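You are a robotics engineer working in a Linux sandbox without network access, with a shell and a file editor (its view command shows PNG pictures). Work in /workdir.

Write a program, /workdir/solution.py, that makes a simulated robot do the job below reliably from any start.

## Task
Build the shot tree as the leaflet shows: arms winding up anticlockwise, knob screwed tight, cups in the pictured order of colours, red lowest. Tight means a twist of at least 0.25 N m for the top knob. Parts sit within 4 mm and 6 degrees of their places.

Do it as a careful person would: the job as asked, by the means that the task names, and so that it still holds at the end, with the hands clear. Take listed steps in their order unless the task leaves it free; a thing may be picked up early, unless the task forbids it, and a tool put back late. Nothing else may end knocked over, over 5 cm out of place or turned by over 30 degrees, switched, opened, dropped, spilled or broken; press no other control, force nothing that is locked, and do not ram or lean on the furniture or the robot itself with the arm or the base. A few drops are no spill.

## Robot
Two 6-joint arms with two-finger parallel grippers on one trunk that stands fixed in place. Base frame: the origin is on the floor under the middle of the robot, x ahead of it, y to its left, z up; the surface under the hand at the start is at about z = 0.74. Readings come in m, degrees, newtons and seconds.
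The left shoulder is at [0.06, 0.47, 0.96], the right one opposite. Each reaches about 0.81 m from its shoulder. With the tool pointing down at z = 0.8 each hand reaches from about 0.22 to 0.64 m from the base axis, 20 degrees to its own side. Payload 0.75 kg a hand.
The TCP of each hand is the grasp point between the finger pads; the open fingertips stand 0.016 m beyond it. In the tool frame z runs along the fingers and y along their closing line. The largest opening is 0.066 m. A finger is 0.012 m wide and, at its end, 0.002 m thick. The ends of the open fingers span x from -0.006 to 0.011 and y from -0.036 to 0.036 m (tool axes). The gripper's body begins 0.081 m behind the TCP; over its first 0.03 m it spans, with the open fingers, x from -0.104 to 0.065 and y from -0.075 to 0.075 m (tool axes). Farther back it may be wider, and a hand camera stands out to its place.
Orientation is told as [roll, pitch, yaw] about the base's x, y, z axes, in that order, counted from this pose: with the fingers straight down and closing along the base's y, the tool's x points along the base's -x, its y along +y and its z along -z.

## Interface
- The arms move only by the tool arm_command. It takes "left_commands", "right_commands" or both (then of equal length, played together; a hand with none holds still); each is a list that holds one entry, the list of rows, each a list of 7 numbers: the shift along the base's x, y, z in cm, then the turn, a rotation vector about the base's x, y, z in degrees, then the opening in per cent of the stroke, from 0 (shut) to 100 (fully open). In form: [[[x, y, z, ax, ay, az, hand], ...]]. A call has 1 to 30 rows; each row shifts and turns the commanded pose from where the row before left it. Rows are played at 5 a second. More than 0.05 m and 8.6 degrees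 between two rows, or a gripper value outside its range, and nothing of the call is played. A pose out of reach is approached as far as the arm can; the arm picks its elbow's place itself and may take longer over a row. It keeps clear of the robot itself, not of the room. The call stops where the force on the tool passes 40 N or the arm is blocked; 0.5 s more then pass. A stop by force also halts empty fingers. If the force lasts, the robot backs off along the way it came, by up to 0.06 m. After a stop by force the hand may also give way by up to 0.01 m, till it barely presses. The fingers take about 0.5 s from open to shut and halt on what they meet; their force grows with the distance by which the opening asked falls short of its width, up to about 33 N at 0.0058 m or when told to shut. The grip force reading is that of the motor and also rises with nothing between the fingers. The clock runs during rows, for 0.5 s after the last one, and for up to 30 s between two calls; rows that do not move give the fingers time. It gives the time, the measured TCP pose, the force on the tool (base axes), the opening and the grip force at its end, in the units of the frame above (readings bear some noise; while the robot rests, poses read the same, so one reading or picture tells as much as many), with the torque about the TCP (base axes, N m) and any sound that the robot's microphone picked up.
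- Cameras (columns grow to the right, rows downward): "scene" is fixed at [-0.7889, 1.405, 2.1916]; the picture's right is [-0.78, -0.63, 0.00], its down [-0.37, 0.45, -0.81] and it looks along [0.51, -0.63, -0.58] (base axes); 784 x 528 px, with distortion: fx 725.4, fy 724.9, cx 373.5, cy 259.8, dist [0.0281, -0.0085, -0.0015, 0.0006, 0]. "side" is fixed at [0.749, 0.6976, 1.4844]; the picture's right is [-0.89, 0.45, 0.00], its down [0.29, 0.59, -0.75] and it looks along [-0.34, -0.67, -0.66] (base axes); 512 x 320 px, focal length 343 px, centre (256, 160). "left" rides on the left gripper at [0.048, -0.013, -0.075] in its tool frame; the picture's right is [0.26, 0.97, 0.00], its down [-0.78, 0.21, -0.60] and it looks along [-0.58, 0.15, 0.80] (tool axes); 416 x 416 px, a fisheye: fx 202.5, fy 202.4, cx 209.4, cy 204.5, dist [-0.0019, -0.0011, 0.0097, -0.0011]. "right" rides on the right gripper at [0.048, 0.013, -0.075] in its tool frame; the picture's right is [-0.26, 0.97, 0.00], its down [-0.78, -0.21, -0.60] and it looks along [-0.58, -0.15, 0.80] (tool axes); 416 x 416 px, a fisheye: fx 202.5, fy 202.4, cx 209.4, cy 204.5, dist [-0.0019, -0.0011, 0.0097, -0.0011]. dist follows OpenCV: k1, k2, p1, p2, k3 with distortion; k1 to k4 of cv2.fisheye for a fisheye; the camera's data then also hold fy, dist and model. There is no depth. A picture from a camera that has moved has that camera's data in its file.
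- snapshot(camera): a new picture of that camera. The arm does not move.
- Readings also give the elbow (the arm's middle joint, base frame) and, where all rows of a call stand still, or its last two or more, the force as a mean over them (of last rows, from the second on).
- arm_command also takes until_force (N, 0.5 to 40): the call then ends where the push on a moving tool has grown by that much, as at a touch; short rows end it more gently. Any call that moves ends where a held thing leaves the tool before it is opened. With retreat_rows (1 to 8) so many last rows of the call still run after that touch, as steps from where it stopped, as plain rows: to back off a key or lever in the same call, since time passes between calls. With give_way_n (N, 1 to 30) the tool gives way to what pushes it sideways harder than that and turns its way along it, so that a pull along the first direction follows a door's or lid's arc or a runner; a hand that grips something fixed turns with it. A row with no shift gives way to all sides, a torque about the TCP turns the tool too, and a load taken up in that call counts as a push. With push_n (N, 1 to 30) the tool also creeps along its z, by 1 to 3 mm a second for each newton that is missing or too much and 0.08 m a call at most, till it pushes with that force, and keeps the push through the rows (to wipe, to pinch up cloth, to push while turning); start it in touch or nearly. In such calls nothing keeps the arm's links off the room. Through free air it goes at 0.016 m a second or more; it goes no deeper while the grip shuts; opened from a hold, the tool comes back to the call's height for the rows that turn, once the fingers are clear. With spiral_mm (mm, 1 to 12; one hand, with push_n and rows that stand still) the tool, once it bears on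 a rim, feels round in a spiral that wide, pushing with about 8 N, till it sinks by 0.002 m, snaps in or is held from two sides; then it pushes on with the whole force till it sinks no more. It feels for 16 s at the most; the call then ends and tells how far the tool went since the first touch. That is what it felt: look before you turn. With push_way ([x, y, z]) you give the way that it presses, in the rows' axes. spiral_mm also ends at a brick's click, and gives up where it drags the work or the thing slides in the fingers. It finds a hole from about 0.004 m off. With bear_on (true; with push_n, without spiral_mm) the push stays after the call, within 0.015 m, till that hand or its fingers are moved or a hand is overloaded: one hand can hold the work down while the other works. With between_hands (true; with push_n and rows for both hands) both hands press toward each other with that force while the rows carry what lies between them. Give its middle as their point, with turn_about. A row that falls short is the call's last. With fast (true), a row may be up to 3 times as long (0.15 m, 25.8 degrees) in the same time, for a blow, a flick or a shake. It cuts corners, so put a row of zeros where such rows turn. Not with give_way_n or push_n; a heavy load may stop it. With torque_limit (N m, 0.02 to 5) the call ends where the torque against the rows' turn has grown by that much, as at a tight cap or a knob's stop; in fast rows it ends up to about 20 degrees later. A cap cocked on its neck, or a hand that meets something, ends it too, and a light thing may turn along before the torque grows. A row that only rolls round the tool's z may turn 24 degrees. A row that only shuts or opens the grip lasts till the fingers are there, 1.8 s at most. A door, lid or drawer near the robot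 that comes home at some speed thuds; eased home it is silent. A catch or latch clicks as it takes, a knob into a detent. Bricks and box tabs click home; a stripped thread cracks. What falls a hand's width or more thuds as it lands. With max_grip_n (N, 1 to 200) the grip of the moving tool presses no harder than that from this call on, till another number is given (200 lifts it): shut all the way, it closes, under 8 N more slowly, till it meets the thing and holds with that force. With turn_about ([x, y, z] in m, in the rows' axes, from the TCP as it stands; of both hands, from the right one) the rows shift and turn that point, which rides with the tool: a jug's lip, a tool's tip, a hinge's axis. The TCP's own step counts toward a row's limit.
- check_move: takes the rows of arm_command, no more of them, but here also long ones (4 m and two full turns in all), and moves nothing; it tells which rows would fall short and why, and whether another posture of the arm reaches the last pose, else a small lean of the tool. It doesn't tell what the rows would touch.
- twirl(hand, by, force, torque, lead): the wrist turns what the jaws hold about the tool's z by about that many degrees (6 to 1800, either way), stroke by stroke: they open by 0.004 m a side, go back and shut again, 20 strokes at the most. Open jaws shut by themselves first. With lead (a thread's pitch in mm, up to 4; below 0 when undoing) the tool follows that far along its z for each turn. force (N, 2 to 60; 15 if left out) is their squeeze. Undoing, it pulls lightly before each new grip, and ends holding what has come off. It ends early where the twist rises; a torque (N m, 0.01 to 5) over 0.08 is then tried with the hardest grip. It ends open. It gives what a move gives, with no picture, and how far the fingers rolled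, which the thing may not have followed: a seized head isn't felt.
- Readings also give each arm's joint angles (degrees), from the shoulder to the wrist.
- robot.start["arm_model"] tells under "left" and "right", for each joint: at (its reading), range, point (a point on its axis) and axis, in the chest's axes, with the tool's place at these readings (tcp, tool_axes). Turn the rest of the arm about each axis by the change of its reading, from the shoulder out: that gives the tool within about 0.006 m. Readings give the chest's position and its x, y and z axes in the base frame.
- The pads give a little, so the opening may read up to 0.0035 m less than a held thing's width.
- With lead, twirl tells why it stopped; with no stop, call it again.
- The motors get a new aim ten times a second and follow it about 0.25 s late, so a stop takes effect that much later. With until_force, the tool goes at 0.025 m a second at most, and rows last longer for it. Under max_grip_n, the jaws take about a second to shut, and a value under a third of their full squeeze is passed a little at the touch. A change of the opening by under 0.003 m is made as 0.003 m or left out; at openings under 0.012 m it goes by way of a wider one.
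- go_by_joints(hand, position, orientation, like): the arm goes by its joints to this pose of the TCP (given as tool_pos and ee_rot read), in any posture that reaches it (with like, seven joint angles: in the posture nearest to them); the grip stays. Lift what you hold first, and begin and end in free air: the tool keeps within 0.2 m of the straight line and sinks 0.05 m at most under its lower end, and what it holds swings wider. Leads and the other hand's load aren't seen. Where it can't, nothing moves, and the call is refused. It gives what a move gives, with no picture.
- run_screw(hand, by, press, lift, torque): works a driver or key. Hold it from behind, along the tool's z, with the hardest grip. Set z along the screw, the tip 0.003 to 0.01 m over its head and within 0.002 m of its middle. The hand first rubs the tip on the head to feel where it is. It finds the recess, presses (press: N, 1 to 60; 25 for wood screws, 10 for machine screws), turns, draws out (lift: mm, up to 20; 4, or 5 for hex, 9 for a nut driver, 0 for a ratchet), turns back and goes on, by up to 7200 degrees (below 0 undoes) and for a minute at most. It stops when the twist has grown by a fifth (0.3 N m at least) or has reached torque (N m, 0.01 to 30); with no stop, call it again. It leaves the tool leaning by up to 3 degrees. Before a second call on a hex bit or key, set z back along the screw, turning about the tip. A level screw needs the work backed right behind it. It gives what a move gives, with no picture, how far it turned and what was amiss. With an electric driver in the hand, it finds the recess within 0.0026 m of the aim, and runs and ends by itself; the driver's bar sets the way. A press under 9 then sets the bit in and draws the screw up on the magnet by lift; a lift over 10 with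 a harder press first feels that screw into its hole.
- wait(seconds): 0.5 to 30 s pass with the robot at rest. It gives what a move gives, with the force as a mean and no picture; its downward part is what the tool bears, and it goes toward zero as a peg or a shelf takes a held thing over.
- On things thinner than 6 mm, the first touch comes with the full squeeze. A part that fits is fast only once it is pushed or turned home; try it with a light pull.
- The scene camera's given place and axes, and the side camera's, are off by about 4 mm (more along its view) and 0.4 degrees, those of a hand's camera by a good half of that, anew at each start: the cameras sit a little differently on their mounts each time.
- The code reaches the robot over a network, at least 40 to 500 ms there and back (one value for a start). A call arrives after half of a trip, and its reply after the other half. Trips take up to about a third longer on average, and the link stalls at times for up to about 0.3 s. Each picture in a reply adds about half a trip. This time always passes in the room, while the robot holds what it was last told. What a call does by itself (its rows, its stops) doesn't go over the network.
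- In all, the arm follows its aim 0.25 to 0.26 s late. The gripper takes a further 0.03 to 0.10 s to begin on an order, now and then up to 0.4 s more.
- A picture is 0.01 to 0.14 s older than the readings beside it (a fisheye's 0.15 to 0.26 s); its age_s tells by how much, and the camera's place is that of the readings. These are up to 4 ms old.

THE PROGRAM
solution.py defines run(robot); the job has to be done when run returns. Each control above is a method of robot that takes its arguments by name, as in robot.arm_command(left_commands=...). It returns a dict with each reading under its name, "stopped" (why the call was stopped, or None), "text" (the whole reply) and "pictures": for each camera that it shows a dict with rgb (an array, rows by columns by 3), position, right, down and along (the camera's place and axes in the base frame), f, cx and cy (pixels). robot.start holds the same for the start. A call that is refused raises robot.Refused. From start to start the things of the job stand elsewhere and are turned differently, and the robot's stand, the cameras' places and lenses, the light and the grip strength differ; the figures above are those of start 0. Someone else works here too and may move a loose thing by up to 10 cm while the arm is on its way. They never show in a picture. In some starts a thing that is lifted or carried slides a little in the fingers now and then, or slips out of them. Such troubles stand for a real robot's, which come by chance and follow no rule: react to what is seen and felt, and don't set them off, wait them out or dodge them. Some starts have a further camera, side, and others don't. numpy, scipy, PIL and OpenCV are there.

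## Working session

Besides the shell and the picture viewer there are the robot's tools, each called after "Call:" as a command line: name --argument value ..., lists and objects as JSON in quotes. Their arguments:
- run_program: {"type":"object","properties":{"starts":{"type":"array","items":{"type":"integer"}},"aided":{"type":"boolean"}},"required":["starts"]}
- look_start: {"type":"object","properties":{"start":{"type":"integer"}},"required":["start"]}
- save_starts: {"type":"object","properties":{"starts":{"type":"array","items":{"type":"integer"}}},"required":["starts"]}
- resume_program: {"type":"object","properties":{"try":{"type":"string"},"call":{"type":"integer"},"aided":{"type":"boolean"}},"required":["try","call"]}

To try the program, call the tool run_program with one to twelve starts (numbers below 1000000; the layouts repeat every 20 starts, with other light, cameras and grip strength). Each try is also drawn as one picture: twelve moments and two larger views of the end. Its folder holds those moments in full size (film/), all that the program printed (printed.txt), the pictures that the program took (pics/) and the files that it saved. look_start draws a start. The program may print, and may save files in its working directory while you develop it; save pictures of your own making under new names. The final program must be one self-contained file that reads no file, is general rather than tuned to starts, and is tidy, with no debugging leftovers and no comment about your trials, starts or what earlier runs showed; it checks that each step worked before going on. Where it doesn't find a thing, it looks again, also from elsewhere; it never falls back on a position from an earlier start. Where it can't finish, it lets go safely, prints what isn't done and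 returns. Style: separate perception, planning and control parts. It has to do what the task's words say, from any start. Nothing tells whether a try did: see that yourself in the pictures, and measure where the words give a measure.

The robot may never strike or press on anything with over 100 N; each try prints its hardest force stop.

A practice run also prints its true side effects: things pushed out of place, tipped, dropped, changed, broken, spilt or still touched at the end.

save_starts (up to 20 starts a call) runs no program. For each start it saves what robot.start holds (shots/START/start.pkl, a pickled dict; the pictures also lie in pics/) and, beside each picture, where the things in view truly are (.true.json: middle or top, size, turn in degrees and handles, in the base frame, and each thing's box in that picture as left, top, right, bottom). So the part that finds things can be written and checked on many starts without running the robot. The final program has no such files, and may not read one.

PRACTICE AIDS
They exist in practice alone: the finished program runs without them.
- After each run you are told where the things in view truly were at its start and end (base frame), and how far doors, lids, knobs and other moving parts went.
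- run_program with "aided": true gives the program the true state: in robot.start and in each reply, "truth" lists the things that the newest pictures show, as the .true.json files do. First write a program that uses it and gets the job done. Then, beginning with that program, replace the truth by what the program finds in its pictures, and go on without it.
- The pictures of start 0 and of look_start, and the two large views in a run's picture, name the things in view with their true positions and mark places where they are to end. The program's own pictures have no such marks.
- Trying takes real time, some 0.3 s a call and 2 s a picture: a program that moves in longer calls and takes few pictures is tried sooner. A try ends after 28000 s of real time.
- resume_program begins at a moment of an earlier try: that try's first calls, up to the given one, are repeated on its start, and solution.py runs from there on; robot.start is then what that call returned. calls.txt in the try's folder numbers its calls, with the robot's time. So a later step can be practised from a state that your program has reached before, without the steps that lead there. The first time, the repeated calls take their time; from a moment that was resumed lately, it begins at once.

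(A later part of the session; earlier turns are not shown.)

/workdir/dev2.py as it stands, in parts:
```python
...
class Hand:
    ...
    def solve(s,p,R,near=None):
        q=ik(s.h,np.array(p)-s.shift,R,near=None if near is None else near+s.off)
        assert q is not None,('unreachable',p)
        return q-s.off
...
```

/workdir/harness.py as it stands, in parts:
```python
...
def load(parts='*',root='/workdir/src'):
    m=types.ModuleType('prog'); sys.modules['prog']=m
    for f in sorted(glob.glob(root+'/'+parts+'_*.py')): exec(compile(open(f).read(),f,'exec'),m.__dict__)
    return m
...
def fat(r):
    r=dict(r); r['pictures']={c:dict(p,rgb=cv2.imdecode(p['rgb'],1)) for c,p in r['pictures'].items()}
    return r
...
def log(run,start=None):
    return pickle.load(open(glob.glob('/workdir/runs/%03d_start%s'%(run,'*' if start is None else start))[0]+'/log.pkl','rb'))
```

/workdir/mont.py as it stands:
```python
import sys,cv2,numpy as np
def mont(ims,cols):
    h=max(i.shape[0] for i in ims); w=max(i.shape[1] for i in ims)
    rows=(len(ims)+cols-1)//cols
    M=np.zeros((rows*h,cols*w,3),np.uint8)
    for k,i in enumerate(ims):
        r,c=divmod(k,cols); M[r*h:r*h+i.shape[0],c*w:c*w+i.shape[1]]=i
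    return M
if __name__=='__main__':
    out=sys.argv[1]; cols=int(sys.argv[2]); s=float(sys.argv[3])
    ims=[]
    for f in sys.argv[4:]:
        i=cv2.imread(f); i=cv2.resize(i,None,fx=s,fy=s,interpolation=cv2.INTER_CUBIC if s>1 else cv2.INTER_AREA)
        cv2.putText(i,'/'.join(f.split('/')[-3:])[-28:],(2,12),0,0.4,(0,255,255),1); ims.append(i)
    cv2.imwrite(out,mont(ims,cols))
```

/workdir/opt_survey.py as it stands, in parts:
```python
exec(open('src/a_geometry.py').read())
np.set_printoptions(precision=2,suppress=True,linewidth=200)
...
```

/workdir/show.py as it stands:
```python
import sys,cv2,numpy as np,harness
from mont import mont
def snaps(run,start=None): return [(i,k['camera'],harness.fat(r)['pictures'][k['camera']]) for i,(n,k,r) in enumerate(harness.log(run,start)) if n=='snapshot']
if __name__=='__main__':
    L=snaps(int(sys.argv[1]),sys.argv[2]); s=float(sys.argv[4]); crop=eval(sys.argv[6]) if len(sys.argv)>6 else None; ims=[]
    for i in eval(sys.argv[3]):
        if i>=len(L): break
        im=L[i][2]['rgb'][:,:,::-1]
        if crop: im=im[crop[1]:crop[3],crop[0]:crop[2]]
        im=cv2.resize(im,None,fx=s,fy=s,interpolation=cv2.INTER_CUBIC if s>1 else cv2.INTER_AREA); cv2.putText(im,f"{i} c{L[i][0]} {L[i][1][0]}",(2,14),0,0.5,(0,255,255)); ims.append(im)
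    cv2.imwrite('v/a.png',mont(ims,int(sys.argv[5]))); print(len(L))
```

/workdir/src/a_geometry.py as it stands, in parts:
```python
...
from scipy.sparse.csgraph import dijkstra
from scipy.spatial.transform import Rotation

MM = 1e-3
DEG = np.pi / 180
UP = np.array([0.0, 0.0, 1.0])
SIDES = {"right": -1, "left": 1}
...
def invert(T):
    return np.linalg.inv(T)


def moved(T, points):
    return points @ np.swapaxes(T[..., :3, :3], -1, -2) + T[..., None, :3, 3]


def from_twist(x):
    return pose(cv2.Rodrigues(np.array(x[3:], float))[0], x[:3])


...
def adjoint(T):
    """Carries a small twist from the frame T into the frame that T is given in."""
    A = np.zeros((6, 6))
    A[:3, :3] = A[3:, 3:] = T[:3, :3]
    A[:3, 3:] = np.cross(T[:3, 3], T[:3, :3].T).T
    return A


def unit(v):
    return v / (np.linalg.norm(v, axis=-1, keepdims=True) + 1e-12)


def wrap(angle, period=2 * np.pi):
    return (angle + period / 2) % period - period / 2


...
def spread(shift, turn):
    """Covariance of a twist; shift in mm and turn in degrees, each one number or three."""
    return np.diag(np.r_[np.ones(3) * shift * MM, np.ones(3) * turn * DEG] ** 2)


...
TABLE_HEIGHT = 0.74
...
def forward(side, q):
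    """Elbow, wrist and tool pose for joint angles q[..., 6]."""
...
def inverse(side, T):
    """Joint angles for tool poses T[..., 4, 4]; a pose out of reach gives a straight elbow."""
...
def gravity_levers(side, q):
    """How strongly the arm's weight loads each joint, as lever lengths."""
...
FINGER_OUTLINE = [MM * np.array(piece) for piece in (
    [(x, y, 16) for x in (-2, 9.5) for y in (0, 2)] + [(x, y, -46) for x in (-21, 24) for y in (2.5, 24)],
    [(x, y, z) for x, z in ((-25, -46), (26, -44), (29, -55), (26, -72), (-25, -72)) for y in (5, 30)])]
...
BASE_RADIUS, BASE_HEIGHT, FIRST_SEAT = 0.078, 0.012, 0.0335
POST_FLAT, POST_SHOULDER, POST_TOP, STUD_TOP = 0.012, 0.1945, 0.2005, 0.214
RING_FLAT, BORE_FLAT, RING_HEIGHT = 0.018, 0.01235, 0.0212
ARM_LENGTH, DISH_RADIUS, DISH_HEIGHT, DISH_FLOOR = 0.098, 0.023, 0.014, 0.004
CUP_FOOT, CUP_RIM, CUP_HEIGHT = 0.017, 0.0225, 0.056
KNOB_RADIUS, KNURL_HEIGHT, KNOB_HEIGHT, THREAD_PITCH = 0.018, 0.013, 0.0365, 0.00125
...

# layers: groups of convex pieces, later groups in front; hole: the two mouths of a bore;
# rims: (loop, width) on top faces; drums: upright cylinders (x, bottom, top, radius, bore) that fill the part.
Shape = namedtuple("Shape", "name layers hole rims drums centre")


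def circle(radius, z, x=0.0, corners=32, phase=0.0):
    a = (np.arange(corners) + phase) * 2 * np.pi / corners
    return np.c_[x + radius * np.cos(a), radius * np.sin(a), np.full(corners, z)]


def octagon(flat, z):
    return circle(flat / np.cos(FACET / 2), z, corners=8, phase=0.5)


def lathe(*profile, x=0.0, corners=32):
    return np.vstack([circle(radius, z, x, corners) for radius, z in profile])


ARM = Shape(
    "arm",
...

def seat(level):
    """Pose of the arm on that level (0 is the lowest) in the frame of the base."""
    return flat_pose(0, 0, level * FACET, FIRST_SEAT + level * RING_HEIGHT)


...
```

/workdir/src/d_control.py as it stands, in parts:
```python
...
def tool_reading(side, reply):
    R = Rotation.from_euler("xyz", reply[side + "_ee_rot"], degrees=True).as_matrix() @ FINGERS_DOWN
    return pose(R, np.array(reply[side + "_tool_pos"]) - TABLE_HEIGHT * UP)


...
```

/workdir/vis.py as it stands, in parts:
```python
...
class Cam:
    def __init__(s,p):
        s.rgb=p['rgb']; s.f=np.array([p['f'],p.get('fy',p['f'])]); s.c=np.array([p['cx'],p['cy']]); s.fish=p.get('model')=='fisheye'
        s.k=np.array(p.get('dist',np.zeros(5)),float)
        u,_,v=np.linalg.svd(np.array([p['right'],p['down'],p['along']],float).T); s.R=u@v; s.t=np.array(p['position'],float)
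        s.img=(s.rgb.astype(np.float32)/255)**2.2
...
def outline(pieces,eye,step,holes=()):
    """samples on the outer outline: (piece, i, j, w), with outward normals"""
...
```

View /workdir/v/a.png

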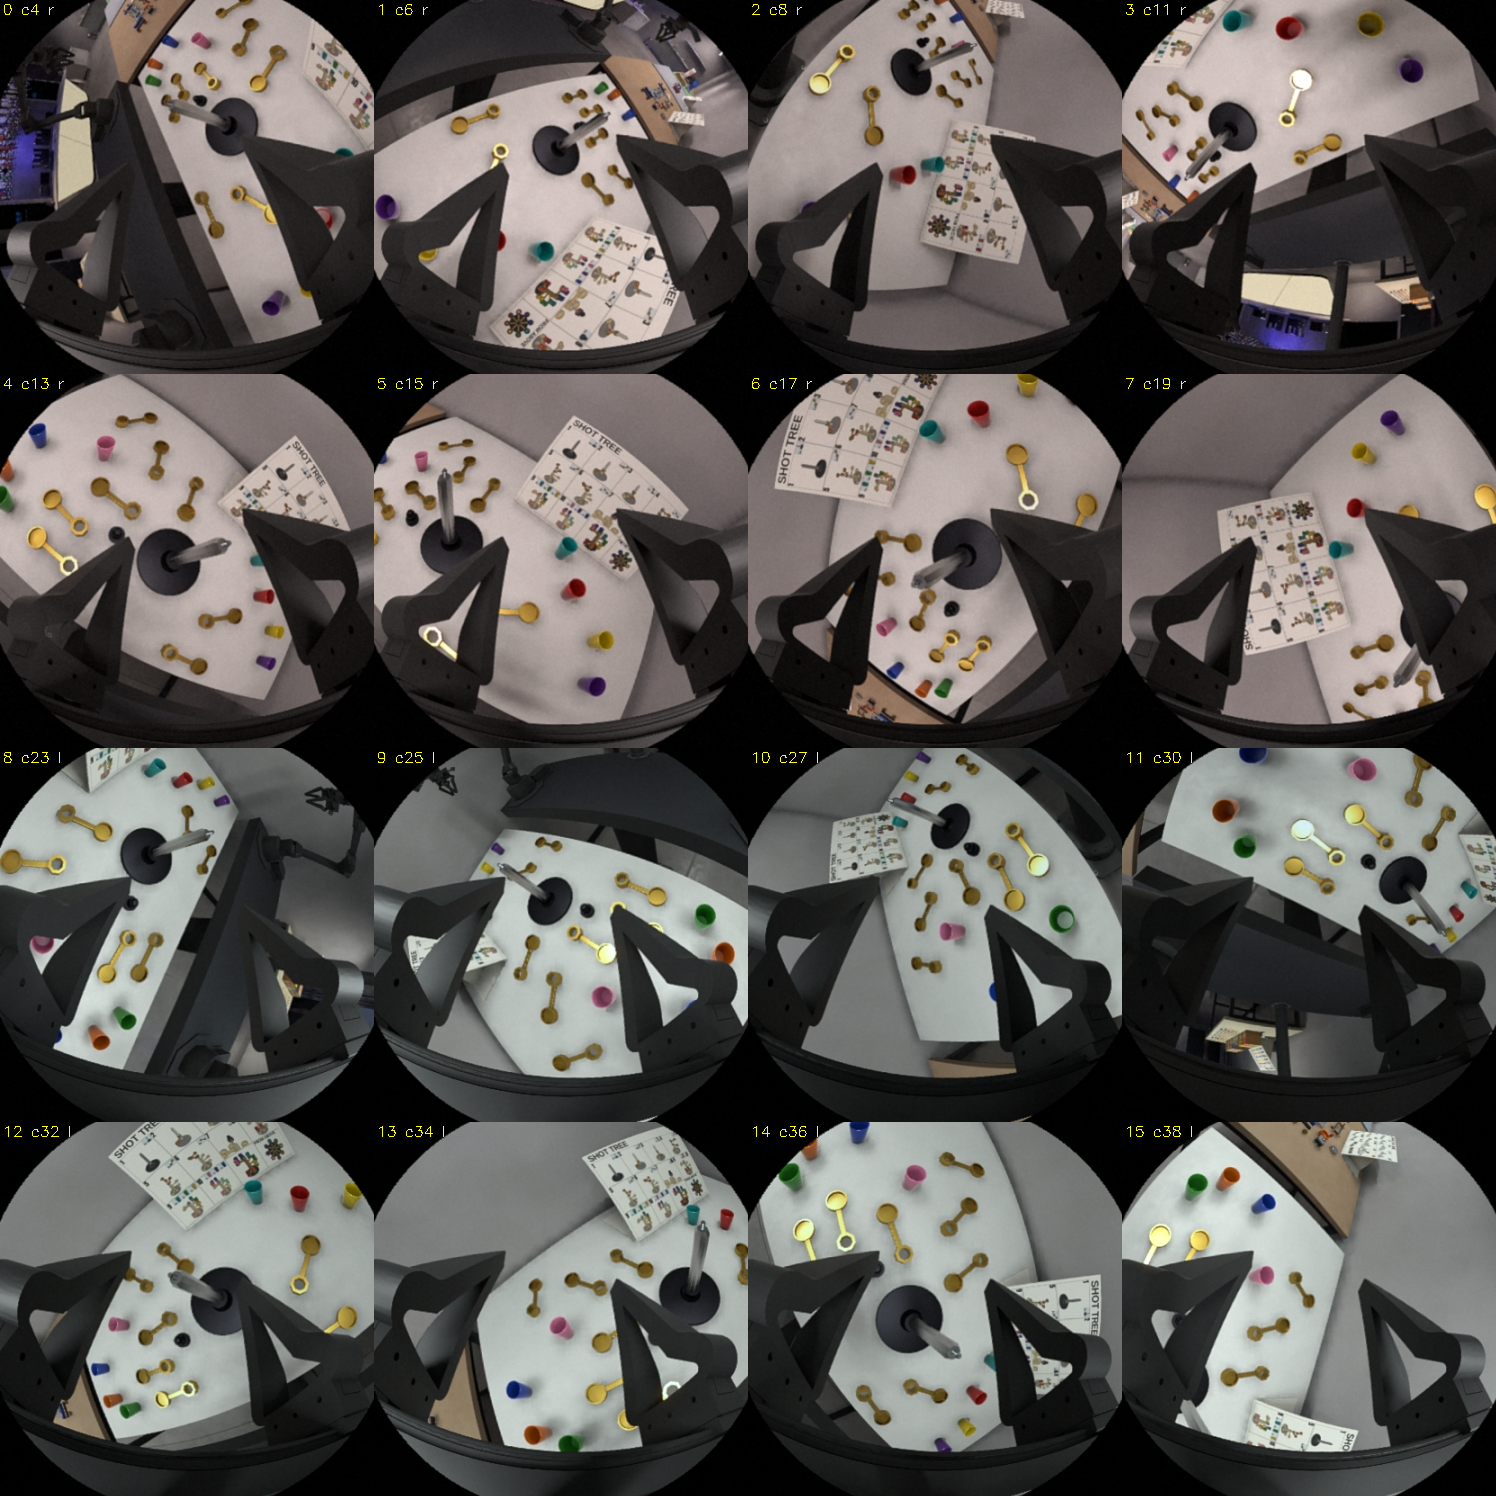

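```bash
cd /workdir; cat > z.py <<'EOF'
from show import *
ims=[]
for st,i,c in [(2,4,(230,195)),(2,5,(80,140)),(2,6,(205,220)),(2,12,(215,185)),(2,13,(365,140)),(2,14,(215,245))]:
    im=snaps(20,st)[i][2]['rgb'][:,:,::-1]; im=np.pad(im,((60,60),(60,60),(0,0)))[c[1]+10:c[1]+110,c[0]+10:c[0]+110]
    ims.append(cv2.resize(im,None,fx=4,fy=4,interpolation=cv2.INTER_CUBIC))
cv2.imwrite('v/a.png',mont(ims,3))
EOF
python z.py
```

```text
(no output)
```

View /workdir/v/a.png

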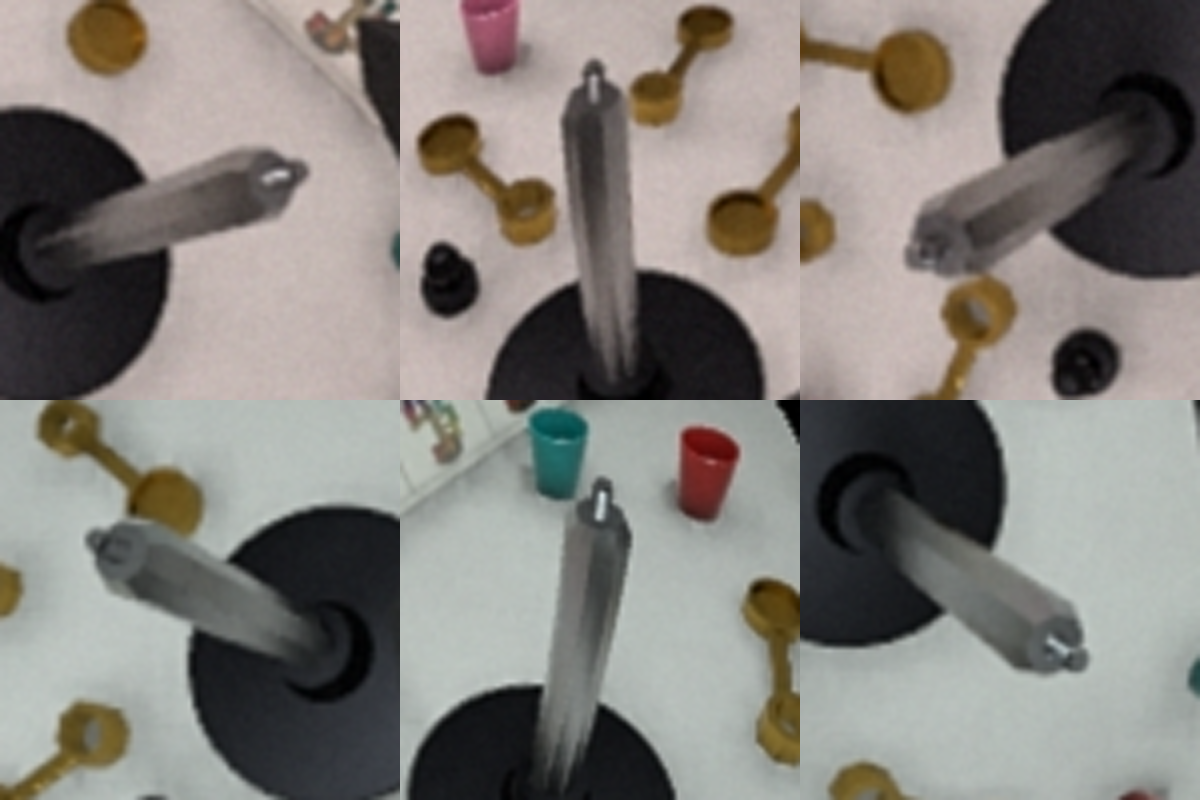

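```bash
cd /workdir; python - <<'EOF'
import re
s=open('src/a_geometry.py').read()
s=s.replace("from scipy.spatial.transform import Rotation","from scipy.spatial import ConvexHull\nfrom scipy.spatial.transform import Rotation")
a=s.index("# layers: groups of convex pieces"); b=s.index("def circle(")
s=s[:a]+'''# layers: groups of convex pieces, later groups in front; hole: the two mouths of a bore;
# creases: sharp edges (both ends and both faces' normals);
# drums: upright cylinders (x, bottom, top, radius, bore) that fill the part.
Shape = namedtuple("Shape", "name layers hole creases drums centre")


'''+s[b:]
a=s.index("ARM = Shape("); b=s.index("def seat(")
s=s[:a]+'''def creases_of(piece):
    hull = ConvexHull(piece)
    normals = hull.equations[:, :3]
    return np.array([(*piece[np.delete(hull.simplices[face], k)], normals[face], normals[other])
                     for face, others in enumerate(hull.neighbors) for k, other in enumerate(others)
                     if face < other and normals[face] @ normals[other] < 0.95])


RING = np.vstack([octagon(RING_FLAT, 0), octagon(RING_FLAT, RING_HEIGHT)])
BORE = (octagon(BORE_FLAT, 0), octagon(BORE_FLAT, RING_HEIGHT))
POST = np.vstack([octagon(POST_FLAT, FIRST_SEAT), octagon(POST_FLAT, POST_SHOULDER), octagon(0.009, POST_TOP)])
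NO_CREASES = np.zeros((0, 4, 3))
ARM = Shape(
    "arm",
    [[RING, np.array(list(itertools.product((RING_FLAT, ARM_LENGTH - 0.022), (-0.005, 0.005), (0, 0.008)))),
      lathe((DISH_RADIUS, 0), (DISH_RADIUS, DISH_HEIGHT), x=ARM_LENGTH)]],
    BORE,
    np.array([c for c in creases_of(RING) if c[:2, 2].min() > 0]
             + [(a, b, UP, unit(-(a + b) * (1, 1, 0))) for a, b in zip(BORE[1], np.roll(BORE[1], 1, 0))]),
    np.array([(0, 0, RING_HEIGHT, 0.019, 0.0128), (ARM_LENGTH, 0, DISH_HEIGHT, DISH_RADIUS, 0)]
             + [(x, 0, 0.008, 0.006, 0) for x in (0.025, 0.036, 0.047, 0.058, 0.069)]),
    np.array([0.05, 0, 0.008]))
CUP = Shape(
    "cup", [[lathe((CUP_FOOT, 0), (CUP_RIM, CUP_HEIGHT))]], (), NO_CREASES,
    np.array([(0, 0, 0.02, 0.019, 0), (0, 0.02, 0.04, 0.021, 0), (0, 0.04, CUP_HEIGHT, CUP_RIM, 0)]),
    np.array([0, 0, 0.03]))
KNOB = Shape(
    "knob",
    [[lathe((KNOB_RADIUS, 0), (KNOB_RADIUS, KNURL_HEIGHT)),
      lathe((0.0073, KNURL_HEIGHT), (0.0122, 0.0287), (0.00785, KNOB_HEIGHT))]], (), NO_CREASES,
    np.array([(0, 0, KNURL_HEIGHT, KNOB_RADIUS, 0), (0, KNURL_HEIGHT, KNOB_HEIGHT, 0.0122, 0)]),
    np.array([0, 0, 0.013]))
TREE = Shape(
    "tree",
    [[lathe((BASE_RADIUS, 0), (BASE_RADIUS, BASE_HEIGHT), corners=64)],
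     [POST, lathe((0.004, POST_TOP), (0.004, STUD_TOP), corners=16)]], (),
    np.array([c for c in creases_of(POST) if c[:2, 2].max() > FIRST_SEAT]),
    np.array([(0, 0, BASE_HEIGHT, BASE_RADIUS, 0), (0, 0, FIRST_SEAT, 0.019, 0), (0, 0, POST_TOP, 0.0125, 0),
              (0, 0, STUD_TOP, 0.004, 0)]),
    np.array([0, 0, 0.006]))


'''+s[b:]
open('src/a_geometry.py','w').write(s)
EOF
cat > src/b_perception.py <<'EOF'


# ======================================================================================================
# Perception: pictures
# ======================================================================================================

# Middle and half width of each colour's hues, in degrees.
HUES = {"red": (359, 10), "orange": (19, 10), "gold": (44, 17), "yellow": (53, 10), "green": (118, 25),
        "teal": (178, 18), "blue": (226, 16), "purple": (268, 18), "pink": (332, 14)}
WORK_AREA = np.array([(0.2, -0.62), (0.86, 0.62)])


def camera_reading(picture):
    u, _, v = np.linalg.svd(np.array([picture["right"], picture["down"], picture["along"]], float).T)
    return pose(u @ v, np.array(picture["position"]) - TABLE_HEIGHT * UP)


def ramp(value, start, end):
    return np.clip((value - start) / (end - start), 0, 1)


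def sample(image, pixels):
    """Values of an image at pixels[..., 2]; zero outside it."""
    flat = np.asarray(pixels, np.float32).reshape(len(pixels), -1, 2)
    values = cv2.remap(image, flat, None, cv2.INTER_LINEAR, borderValue=0)
    return values.reshape(pixels.shape[:-1] + image.shape[2:])


def on_level(origin, directions, height):
    """Where rays meet a level plane; rays that miss it end far away."""
    return origin + directions * ((height - origin[2]) / np.minimum(directions[..., 2:], -0.01))


def in_work_area(points, margin=0.0):
    return ((points[..., :2] > WORK_AREA[0] - margin) & (points[..., :2] < WORK_AREA[1] + margin)).all(-1)


class View:
    """A picture of a hand's fisheye camera, with the joint readings and the opening that go with it."""

    def __init__(self, side, picture, mount, opening):
        self.side = side
        self.focal = np.array([picture["f"], picture["fy"]])
        self.middle = np.array([picture["cx"], picture["cy"]])
        self.bend = np.r_[picture["dist"][::-1], 1]
        self.read = camera_reading(picture)
        self.q = inverse(side, self.read @ invert(mount))
        self.size = picture["rgb"].shape[:2]
        self.clear = self.unhidden(invert(mount), opening)
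        light = (picture["rgb"] / np.float32(255)) ** 2.2
        self.light = light / self.table_colour(light)
        self.tone = self.light ** (1 / 2.2)
        self.hsv = cv2.cvtColor(cv2.GaussianBlur(self.tone, (0, 0), 0.6), cv2.COLOR_RGB2HSV)
        dx, dy = (cv2.Sobel(self.tone, cv2.CV_32F, *order, scale=1 / 8) for order in ((1, 0), (0, 1)))
        self.slopes = np.dstack([(dx * dx).mean(2), 2 * (dx * dy).mean(2), (dy * dy).mean(2)])
        self.likenesses = {}

    def distorted(self, angle):
        return angle * np.polyval(self.bend, angle ** 2)

    def project(self, points):
        """Pixels of points given in the camera's frame."""
        off_axis = np.hypot(points[..., 0], points[..., 1]) + 1e-12
        scale = self.distorted(np.arctan2(off_axis, points[..., 2])) / off_axis
        return self.middle + self.focal * points[..., :2] * scale[..., None]

    def rays(self, pixels):
        flat = (pixels - self.middle) / self.focal
        off_axis = np.linalg.norm(flat, axis=-1, keepdims=True) + 1e-12
        angles = np.linspace(0, 1.55, 200)
        angle = np.interp(off_axis, self.distorted(angles), angles)
        return np.concatenate([flat * np.sin(angle) / off_axis, np.cos(angle)], -1)

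    def unhidden(self, from_tool, opening):
        """Mask of the pixels inside the lens's circle that the hand itself does not cover."""
        mask = np.zeros(self.size, np.uint8)
        cv2.circle(mask, tuple(int(c) for c in self.middle), int(1.13 * self.focal[0]), 1, -1)
        palm = MM * np.array([(x, y, -78) for x in (-60, 25) for y in (-70, 70)])
        fingers = [(piece + (0, opening / 2, 0)) * (1, sign, 1) for piece in FINGER_OUTLINE for sign in (1, -1)]
        for piece in fingers + [palm]:
            edges = np.linspace(piece[:, None], piece[None], 7).reshape(-1, 3)
            cv2.fillConvexPoly(mask, cv2.convexHull(self.project(moved(from_tool, edges)).astype(np.int32)), 0)
        return cv2.erode(mask, np.ones((7, 7), np.uint8), borderValue=0).astype(np.float32)

    def table_colour(self, light):
        rows, columns = np.nonzero(self.clear[::4, ::4])
        spots = on_level(self.read[:3, 3], self.rays(4.0 * np.c_[columns, rows]) @ self.read[:3, :3].T, 0)
        colours = light[::4, ::4][rows, columns]
        on_table = in_work_area(spots, -0.08)
        colours = colours[on_table] if on_table.sum() > 200 else colours
        low, high = np.percentile(colours.min(1), (50, 90))
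        return np.median(colours[(colours.min(1) >= low) & (colours.min(1) <= high)], 0) + np.float32(1e-3)

    def likeness(self, colour):
        """For each pixel, from 0 to 1, how much it looks like a part of that colour."""
        if colour not in self.likenesses:
            hue, saturation, value = np.moveaxis(self.hsv, 2, 0)
            if colour == "dark":
                like = ramp(value, 0.62, 0.42) * ramp(saturation * value, 0.2, 0.12)
            else:
                middle, width = HUES[colour]
                like = ramp(np.abs(wrap(hue - middle, 360)), width + 3, width - 3)
                like = like * ramp(saturation, 0.15, 0.35) * ramp(value, 0.08, 0.16)
                if colour == "gold":
                    like = np.maximum(like, ramp(value, 1.15, 1.25))
            self.likenesses[colour] = like.astype(np.float32)
        return self.likenesses[colour]


# ======================================================================================================
# Perception: fitting a part's edges to a picture
# ======================================================================================================

# points and normals in the part's frame; outer tells the outline from creases.
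Edges = namedtuple("Edges", "points normals outer")
# information and evidence: normal equations of the twist; quality: share of the outline that was found.
Fit = namedtuple("Fit", "twist information evidence quality surprise")


def along_edges(starts, ends, eye, step):
    """Points a given angle apart on a chain of straight edges, with normals square to the line of sight."""
    lengths = np.linalg.norm(unit(starts - eye) - unit(ends - eye), axis=1) + 1e-9
    reached = np.r_[0, np.cumsum(lengths)]
    places = np.arange(step / 2, reached[-1], step)
    k = np.searchsorted(reached, places) - 1
    near, far = np.linalg.norm(starts[k] - eye, axis=1), np.linalg.norm(ends[k] - eye, axis=1)
    share = (places - reached[k]) / lengths[k]
    points = starts[k] + (ends - starts)[k] * (share * near / (share * near + (1 - share) * far))[:, None]
    return points, unit(np.cross((ends - starts)[k], points - eye))


def edges_of(shape, eye, step):
    """The edges of a part that show from an eye in its frame."""
    def rim(piece):
        rays = unit(piece - eye)
        axis = unit(rays.mean(0))
        right = unit(np.cross(axis, (0.3, 0.5, 0.8)))
        flat = rays @ np.c_[right, np.cross(axis, right)] / np.maximum(rays @ axis, 1e-3)[:, None]
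        corners = piece[cv2.convexHull((1000 * flat).astype(np.float32), returnPoints=False)[:, 0]]
        return corners, np.roll(corners, -1, 0)

    def depth(points, loop):
        return -(unit(points - eye) @ unit(np.cross(loop[1] - loop[0], loop[0] - eye)).T).max(1)

    found = []
    loops = [(layer, rim(piece)) for layer, pieces in enumerate(shape.layers) for piece in pieces]
    for layer, loop in loops:
        points, normals = along_edges(*loop, eye, step)
        keep = np.ones(len(points), bool)
        for other_layer, other in loops:
            if other is not loop and other_layer >= layer:
                keep &= depth(points, other) < -step / 2
        found.append((points[keep], normals[keep], np.ones(keep.sum(), bool)))
    mouths = [rim(mouth) for mouth in shape.hole]
    for loop, other in zip(mouths, mouths[::-1]):
        points, normals = along_edges(*loop, eye, step)
        keep = depth(points, other) > step / 2
        found.append((points[keep], -normals[keep], np.ones(keep.sum(), bool)))
    facing = (unit(eye - shape.creases[:, :1]) * shape.creases[:, 2:]).sum(2).min(1) > 0.09
    if facing.any() and np.linalg.norm(shape.creases[:, 0] - eye, axis=1).min() < 0.2:
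        points, normals = along_edges(shape.creases[facing, 0], shape.creases[facing, 1], eye, step)
        found.append((points, normals, np.zeros(len(points), bool)))
    return Edges(*map(np.concatenate, zip(*found)))


def project_edges(view, T, edges):
    """Pixels and normals of edges for a pose T in the camera's frame, and the pixels' change with its twist."""
    points = moved(T, edges.points)
    pixels = view.project(points)
    by_shift = np.stack([view.project(points + 1e-5 * axis) - pixels for axis in T[:3, :3].T], 2) / 1e-5
    normals = unit((by_shift @ edges.normals[:, :, None])[..., 0])
    return pixels, normals, np.concatenate([by_shift, np.cross(edges.points[:, None], by_shift)], 2)


def search_pose(view, T, edges, likeness, doubt):
    """The twist, within a covariance, that lays the edges best on the picture, by ever closer sampling."""
    some = slice(None, None, len(edges.points) // 120 + 1)
    edges = Edges(*(field[some] for field in edges))
    pixels, normals, change = project_edges(view, T, edges)
    across = (normals[:, :, None] * change).sum(1)
    products = np.c_[normals[:, 0] ** 2, normals.prod(1), normals[:, 1] ** 2]
    random = np.random.default_rng(0)
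    stiffness = np.linalg.inv(doubt)
    middle, scatter = np.zeros(6), doubt
    for _ in range(6):
        blur = np.sqrt(((across @ scatter) * across).sum(1).mean())
        if blur < 0.7:
            break
        twists = middle + random.standard_normal((300, 6)) @ np.linalg.cholesky(scatter).T
        twists[0] = middle
        tried = pixels + np.moveaxis(change @ twists.T, 2, 0)
        reach = np.clip(0.6 * blur, 1.5, 5) * normals
        step = sample(likeness, tried - reach) - sample(likeness, tried + reach)
        slope = np.sqrt(np.maximum((sample(view.slopes, tried) * products).sum(2), 0))
        score = (step * edges.outer + np.minimum(slope / 0.07, 1)).mean(1)
        score -= 0.008 * ((twists @ stiffness) * twists).sum(1)
        best = twists[np.argsort(-score)[:20]]
        middle, scatter = best[:10].mean(0), np.cov(best.T) + 0.03 * scatter
    return middle


def find_edges(view, pixels, normals, outer, likeness, reach):
    """Offsets along the normals to the likeliest edge in the picture, and how plain each one is (0 to 1)."""
    offsets = np.arange(-reach - 1.5, reach + 1.6, 0.5)
    lines = pixels[:, None] + normals[:, None] * offsets[:, None]
    aside = 0.8 * (normals[:, ::-1] * (1, -1))[:, None]
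    light = (sample(view.light, lines + aside) + sample(view.light, lines - aside)) / 2
    slope = np.linalg.norm(light[:, 1:-3] + light[:, :-4] - light[:, 3:-1] - light[:, 4:], axis=2)
    before, peak, after = slope[:, :-2], slope[:, 1:-1], slope[:, 2:]
    tone, like = light ** (1 / 2.2), sample(likeness, lines)
    plain = ramp(np.linalg.norm(tone[:, :-6] - tone[:, 6:], axis=2), 0.04, 0.25) * (peak >= before) * (peak > after)
    expected = 1 + 0.6 * outer[:, None] * (like[:, :-6] - like[:, 6:])
    k = np.argmax(plain * expected * np.exp(-0.5 * (offsets[3:-3] / reach) ** 2), 1)
    before, peak, after, plain = (a[np.arange(len(k)), k] for a in (before, peak, after, plain))
    return offsets[3:-3][k] + 0.25 * (before - after) / np.minimum(before - 2 * peak + after, -1e-6), plain


def fit_pose(view, T, edges, likeness, doubt):
    """Fits the twist of a part whose pose T in the camera's frame is known up to a covariance."""
    twist = np.r_[search_pose(view, T, edges, likeness, doubt), 0]  # the last entry widens the outline
    stiffness = np.diag(np.r_[np.zeros(6), 1 / 0.3 ** 2])
    stiffness[:6, :6] = np.linalg.inv(doubt)
    for reach in (3.0, 2.0, 1.5):
        pixels, normals, change = project_edges(view, T @ from_twist(twist[:6]), edges)
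        offsets, plain = find_edges(view, pixels, normals, edges.outer, likeness, reach)
        A = np.c_[(normals[:, :, None] * change).sum(1), edges.outer]
        target = offsets + A[:, :6] @ twist[:6]
        for _ in range(4):
            miss = target - A @ twist
            weighted = A.T * plain / (1 + (3 * miss / reach) ** 2) ** 2 / 0.45 ** 2
            twist = np.linalg.solve(weighted @ A + stiffness, weighted @ target)
    H, b = weighted @ A, weighted @ target
    widening = H[:6, 6] / (H[6, 6] + stiffness[6, 6])
    quality = np.mean(((np.abs(miss) < 1) & (plain > 0.3))[edges.outer])
    return Fit(twist[:6], H[:6, :6] - np.outer(widening, H[6, :6]), b[:6] - widening * b[6], quality,
               twist @ stiffness @ twist)


# ======================================================================================================
# Perception: the map
# ======================================================================================================

# What sets a robot arm's true pose apart from its readings: joint offsets, joint flex per lever, the twist of
# its stand, a slack that changes with the posture and the twist of its camera.
OFFSETS, FLEX, STAND, SLACK, MOUNT = range(5)
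CALIBRATION_DOUBT = [np.eye(6) * (3 * DEG) ** 2, np.diag((np.array([0.01, 2, 2, 7, 7, 0.01]) * DEG) ** 2),
                     spread(6, 0.1), spread(1.0, 0.25), spread(2.5, 0.25)]
MOST_BODIES = 18


class Body:
    """A part on the map. Its pose is kept in the frame of its holder: None, a side's hand or the tree."""

    def __init__(self, shape, colour, number):
        self.shape, self.colour = shape, colour
        self.slot = slice(60 + 6 * number, 66 + 6 * number)
        self.name = f"{colour} {shape.name}" if shape is CUP else shape.name
        self.holder, self.local = None, np.eye(4)
        self.lost = self.seen = False


class Drums:
    """The cylinders that fill some parts, for tests of what they hide and of what touches them."""

    def __init__(self, placed):
        rows = [np.r_[moved(T, np.array([[x, 0, (bottom + top) / 2]]))[0], T[:3, 2], (top - bottom) / 2, radius, bore]
                for shape, T in placed for x, bottom, top, radius, bore in shape.drums]
        rows = np.reshape(rows, (-1, 9))
        self.middle, self.axis = rows[:, :3], rows[:, 3:6]
        self.half, self.radius, self.bore = rows[:, 6:].T

    def split(self, points):
        offset = points[..., None, :] - self.middle
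        along = (offset * self.axis).sum(-1)
        return along, offset - along[..., None] * self.axis

    def hide(self, points, eye, margin):
        (start, off_start), (end, off_end) = self.split(points), self.split(eye)
        rise, run = end - start + 1e-9, off_end - off_start
        first, last = np.sort(np.clip([(-self.half - start) / rise, (self.half - start) / rise], 0, 1), 0)
        nearest = np.clip(-(off_start * run).sum(-1) / ((run * run).sum(-1) + 1e-12), first, last)
        entering, passing, leaving = (np.linalg.norm(off_start + t[..., None] * run, axis=-1)
                                      for t in (first, nearest, last))
        through_bore = np.maximum(entering, leaving) < self.bore - margin
        return ((last > first) & (passing < self.radius + margin) & ~through_bore).any(1)

    def distance(self, points):
        """From each point to the nearest drum; below zero inside one."""
        along = points @ self.axis.T - (self.middle * self.axis).sum(1)
        squared = (points ** 2).sum(-1)[..., None] - 2 * points @ self.middle.T + (self.middle ** 2).sum(1)
        out, above = np.sqrt(np.maximum(squared - along ** 2, 0)) - self.radius, np.abs(along) - self.half
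        gap = np.hypot(np.maximum(out, 0), np.maximum(above, 0)) + np.minimum(np.maximum(out, above), 0)
        return gap.min(-1, initial=1.0)


class Map:
    """A Kalman filter over the calibration of both robot arms and the poses of all parts."""

    def __init__(self, mounts):
        self.mounts = mounts
        self.calibration = {side: np.zeros((5, 6)) for side in SIDES}
        self.posture = {side: np.zeros(6) for side in SIDES}
        self.bodies = []
        self.doubt = np.zeros((60 + 6 * MOST_BODIES,) * 2)
        for side, (term, doubt) in itertools.product(SIDES, enumerate(CALIBRATION_DOUBT)):
            self.doubt[self.slot(side, term), self.slot(side, term)] = doubt

    @staticmethod
    def slot(side, term):
        first = 15 * (SIDES[side] + 1) + 6 * term
        return slice(first, first + 6)

    def true_joints(self, side, q):
        terms = self.calibration[side]
        return q + terms[OFFSETS] + terms[FLEX] * gravity_levers(side, q)

    def tool(self, side, q=None):
        """True pose of the tool at joint readings q, by default at the present ones."""
        terms = self.calibration[side]
        nominal = forward(side, self.true_joints(side, self.posture[side] if q is None else q))[2]
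        return from_twist(terms[STAND]) @ nominal @ from_twist(terms[SLACK])

    def camera(self, side, q=None):
        return self.tool(side, q) @ self.mounts[side] @ from_twist(self.calibration[side][MOUNT])

    def readings(self, side, T):
        """Joint readings at which the tool truly has the poses T."""
        terms = self.calibration[side]
        q = inverse(side, invert(from_twist(terms[STAND])) @ T @ invert(from_twist(terms[SLACK]))) - terms[OFFSETS]
        return q - terms[FLEX] * gravity_levers(side, q)

    def pose(self, body):
        if body.holder is None:
            return body.local
        return (self.tool(body.holder) if body.holder in SIDES else self.pose(body.holder)) @ body.local

    def drums(self, without=()):
        return Drums((b.shape, self.pose(b)) for b in self.bodies if b not in without and not b.lost)

    def add(self, shape, colour):
        self.bodies.append(Body(shape, colour, len(self.bodies)))
        return self.bodies[-1]

    def put(self, body, local, doubt, holder=None):
        """Starts a part's estimate afresh."""
        body.holder, body.local, body.lost = holder, local, False
        self.doubt[body.slot] = self.doubt[:, body.slot] = 0
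        self.loosen(body, doubt)

    def loosen(self, body, doubt):
        self.doubt[body.slot, body.slot] += doubt

    def move(self, side, q):
        """The arm has come to new joint readings: what is known of its slack fades with the way gone."""
        way = np.abs(q - self.posture[side]).max()
        kept, slot = np.exp(-way / (70 * DEG)) * (0.98 if way > 0.05 * DEG else 1), self.slot(side, SLACK)
        self.posture[side] = q
        self.calibration[side][SLACK] *= kept
        self.doubt[slot] *= kept
        self.doubt[:, slot] *= kept
        self.doubt[slot, slot] += (1 - kept ** 2) * CALIBRATION_DOUBT[SLACK]

    def tool_change(self, side):
        """How the tool's pose, as a twist in the base frame, depends on the filter's state."""
        J, q = np.zeros((6, len(self.doubt))), self.posture[side]
        tools = forward(side, self.true_joints(side, q) + 1e-6 * np.eye(7, 6))[2]
        D = tools[:6] @ invert(tools[6])
        by_joint = np.c_[D[:, :3, 3], D[:, 2, 1], D[:, 0, 2], D[:, 1, 0]].T / 1e-6
        J[:, self.slot(side, OFFSETS)], J[:, self.slot(side, FLEX)] = by_joint, by_joint * gravity_levers(side, q)
        J[:, self.slot(side, STAND)], J[:, self.slot(side, SLACK)] = np.eye(6), adjoint(tools[6])
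        return J

    def body_change(self, body):
        if body.holder is None:
            J = np.zeros((6, len(self.doubt)))
        else:
            J = self.tool_change(body.holder) if body.holder in SIDES else self.body_change(body.holder)
        J[:, body.slot] += adjoint(self.pose(body))
        return J

    def correct(self, J, fit, noise):
        """Takes in a fit of the twist J @ state, which is itself off by a covariance noise."""
        spill = self.doubt @ J.T
        gain = spill @ np.linalg.inv(np.eye(6) + fit.information @ (J @ spill + noise))
        step = gain @ fit.evidence
        self.doubt -= gain @ fit.information @ spill.T
        self.doubt = (self.doubt + self.doubt.T) / 2
        for side in SIDES:
            self.calibration[side] += step[self.slot(side, 0).start:][:30].reshape(5, 6)
        for body in self.bodies:
            body.local = body.local @ from_twist(step[body.slot])

    def visible_edges(self, view, body, camera):
        """The edges of a part that a view should show, and their share of its outline."""
        T = self.pose(body)
        eye = (invert(T) @ camera)[:3, 3]
        distance = np.linalg.norm(eye - body.shape.centre)
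        edges = edges_of(body.shape, eye, 3 / view.focal[0])
        points = moved(T, edges.points)
        shown = sample(view.clear, view.project(moved(invert(camera), points))) > 0.99
        shown[shown] = ~self.drums([body]).hide(points[shown], camera[:3, 3], 0.005 * distance)
        return Edges(*(field[shown] for field in edges)), shown[edges.outer].mean()

    def measure(self, view, body, extra=0.0):
        """Fits a part whose pose is in doubt by an extra covariance; gives the arguments for correct."""
        camera, T = self.camera(view.side), self.pose(body)
        edges, _ = self.visible_edges(view, body, camera)
        if edges.outer.sum() < 12:
            return None
        J = self.body_change(body) - self.tool_change(view.side)
        J[:, self.slot(view.side, MOUNT)] -= adjoint(camera)
        J = adjoint(invert(T)) @ J
        noise = spread(0.1 + 0.7 * np.linalg.norm(T[:3, 3] - camera[:3, 3]), 0.05 if body.shape is TREE else 0.2)
        doubt = J @ self.doubt @ J.T + noise + extra
        return J, fit_pose(view, invert(camera) @ T, edges, view.likeness(body.colour), doubt), noise
EOF
cat > t2.py <<'EOF'
import harness,sys,cv2,numpy as np
from mont import mont
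P=harness.load('[abd]')
def views(run,st):
    L=harness.log(run,st); s=harness.fat(L[0][2]); M={h:P.invert(P.tool_reading(h,s))@P.camera_reading(s['pictures'][h]) for h in P.SIDES}; V=[]; w={}
    for n,k,r in L:
        for h in P.SIDES: w[h]=r.get(h+'_grip_width',w.get(h))
        if n=='snapshot': h=k['camera']; V.append(P.View(h,harness.fat(r)['pictures'][h],M[h],w[h]))
    return M,V
def pic(v): return np.clip(v.tone[:,:,::-1]*190,0,255).astype(np.uint8)
if __name__=='__main__':
    M,V=views(20,sys.argv[1]); ims=[]
    for v in V[3:5]+V[11:12]:
        im=pic(v); im[v.clear<1,0]=120; ims.append(im)
        ims.append((np.dstack([v.likeness('dark'),v.likeness('gold'),sum(v.likeness(c) for c in P.COLOUR_ORDER)]).clip(0,1)*255).astype(np.uint8))
    cv2.imwrite('v/a.png',mont(ims[::2]+ims[1::2],3))
EOF
python t2.py 2
```

```text
(no output)
```

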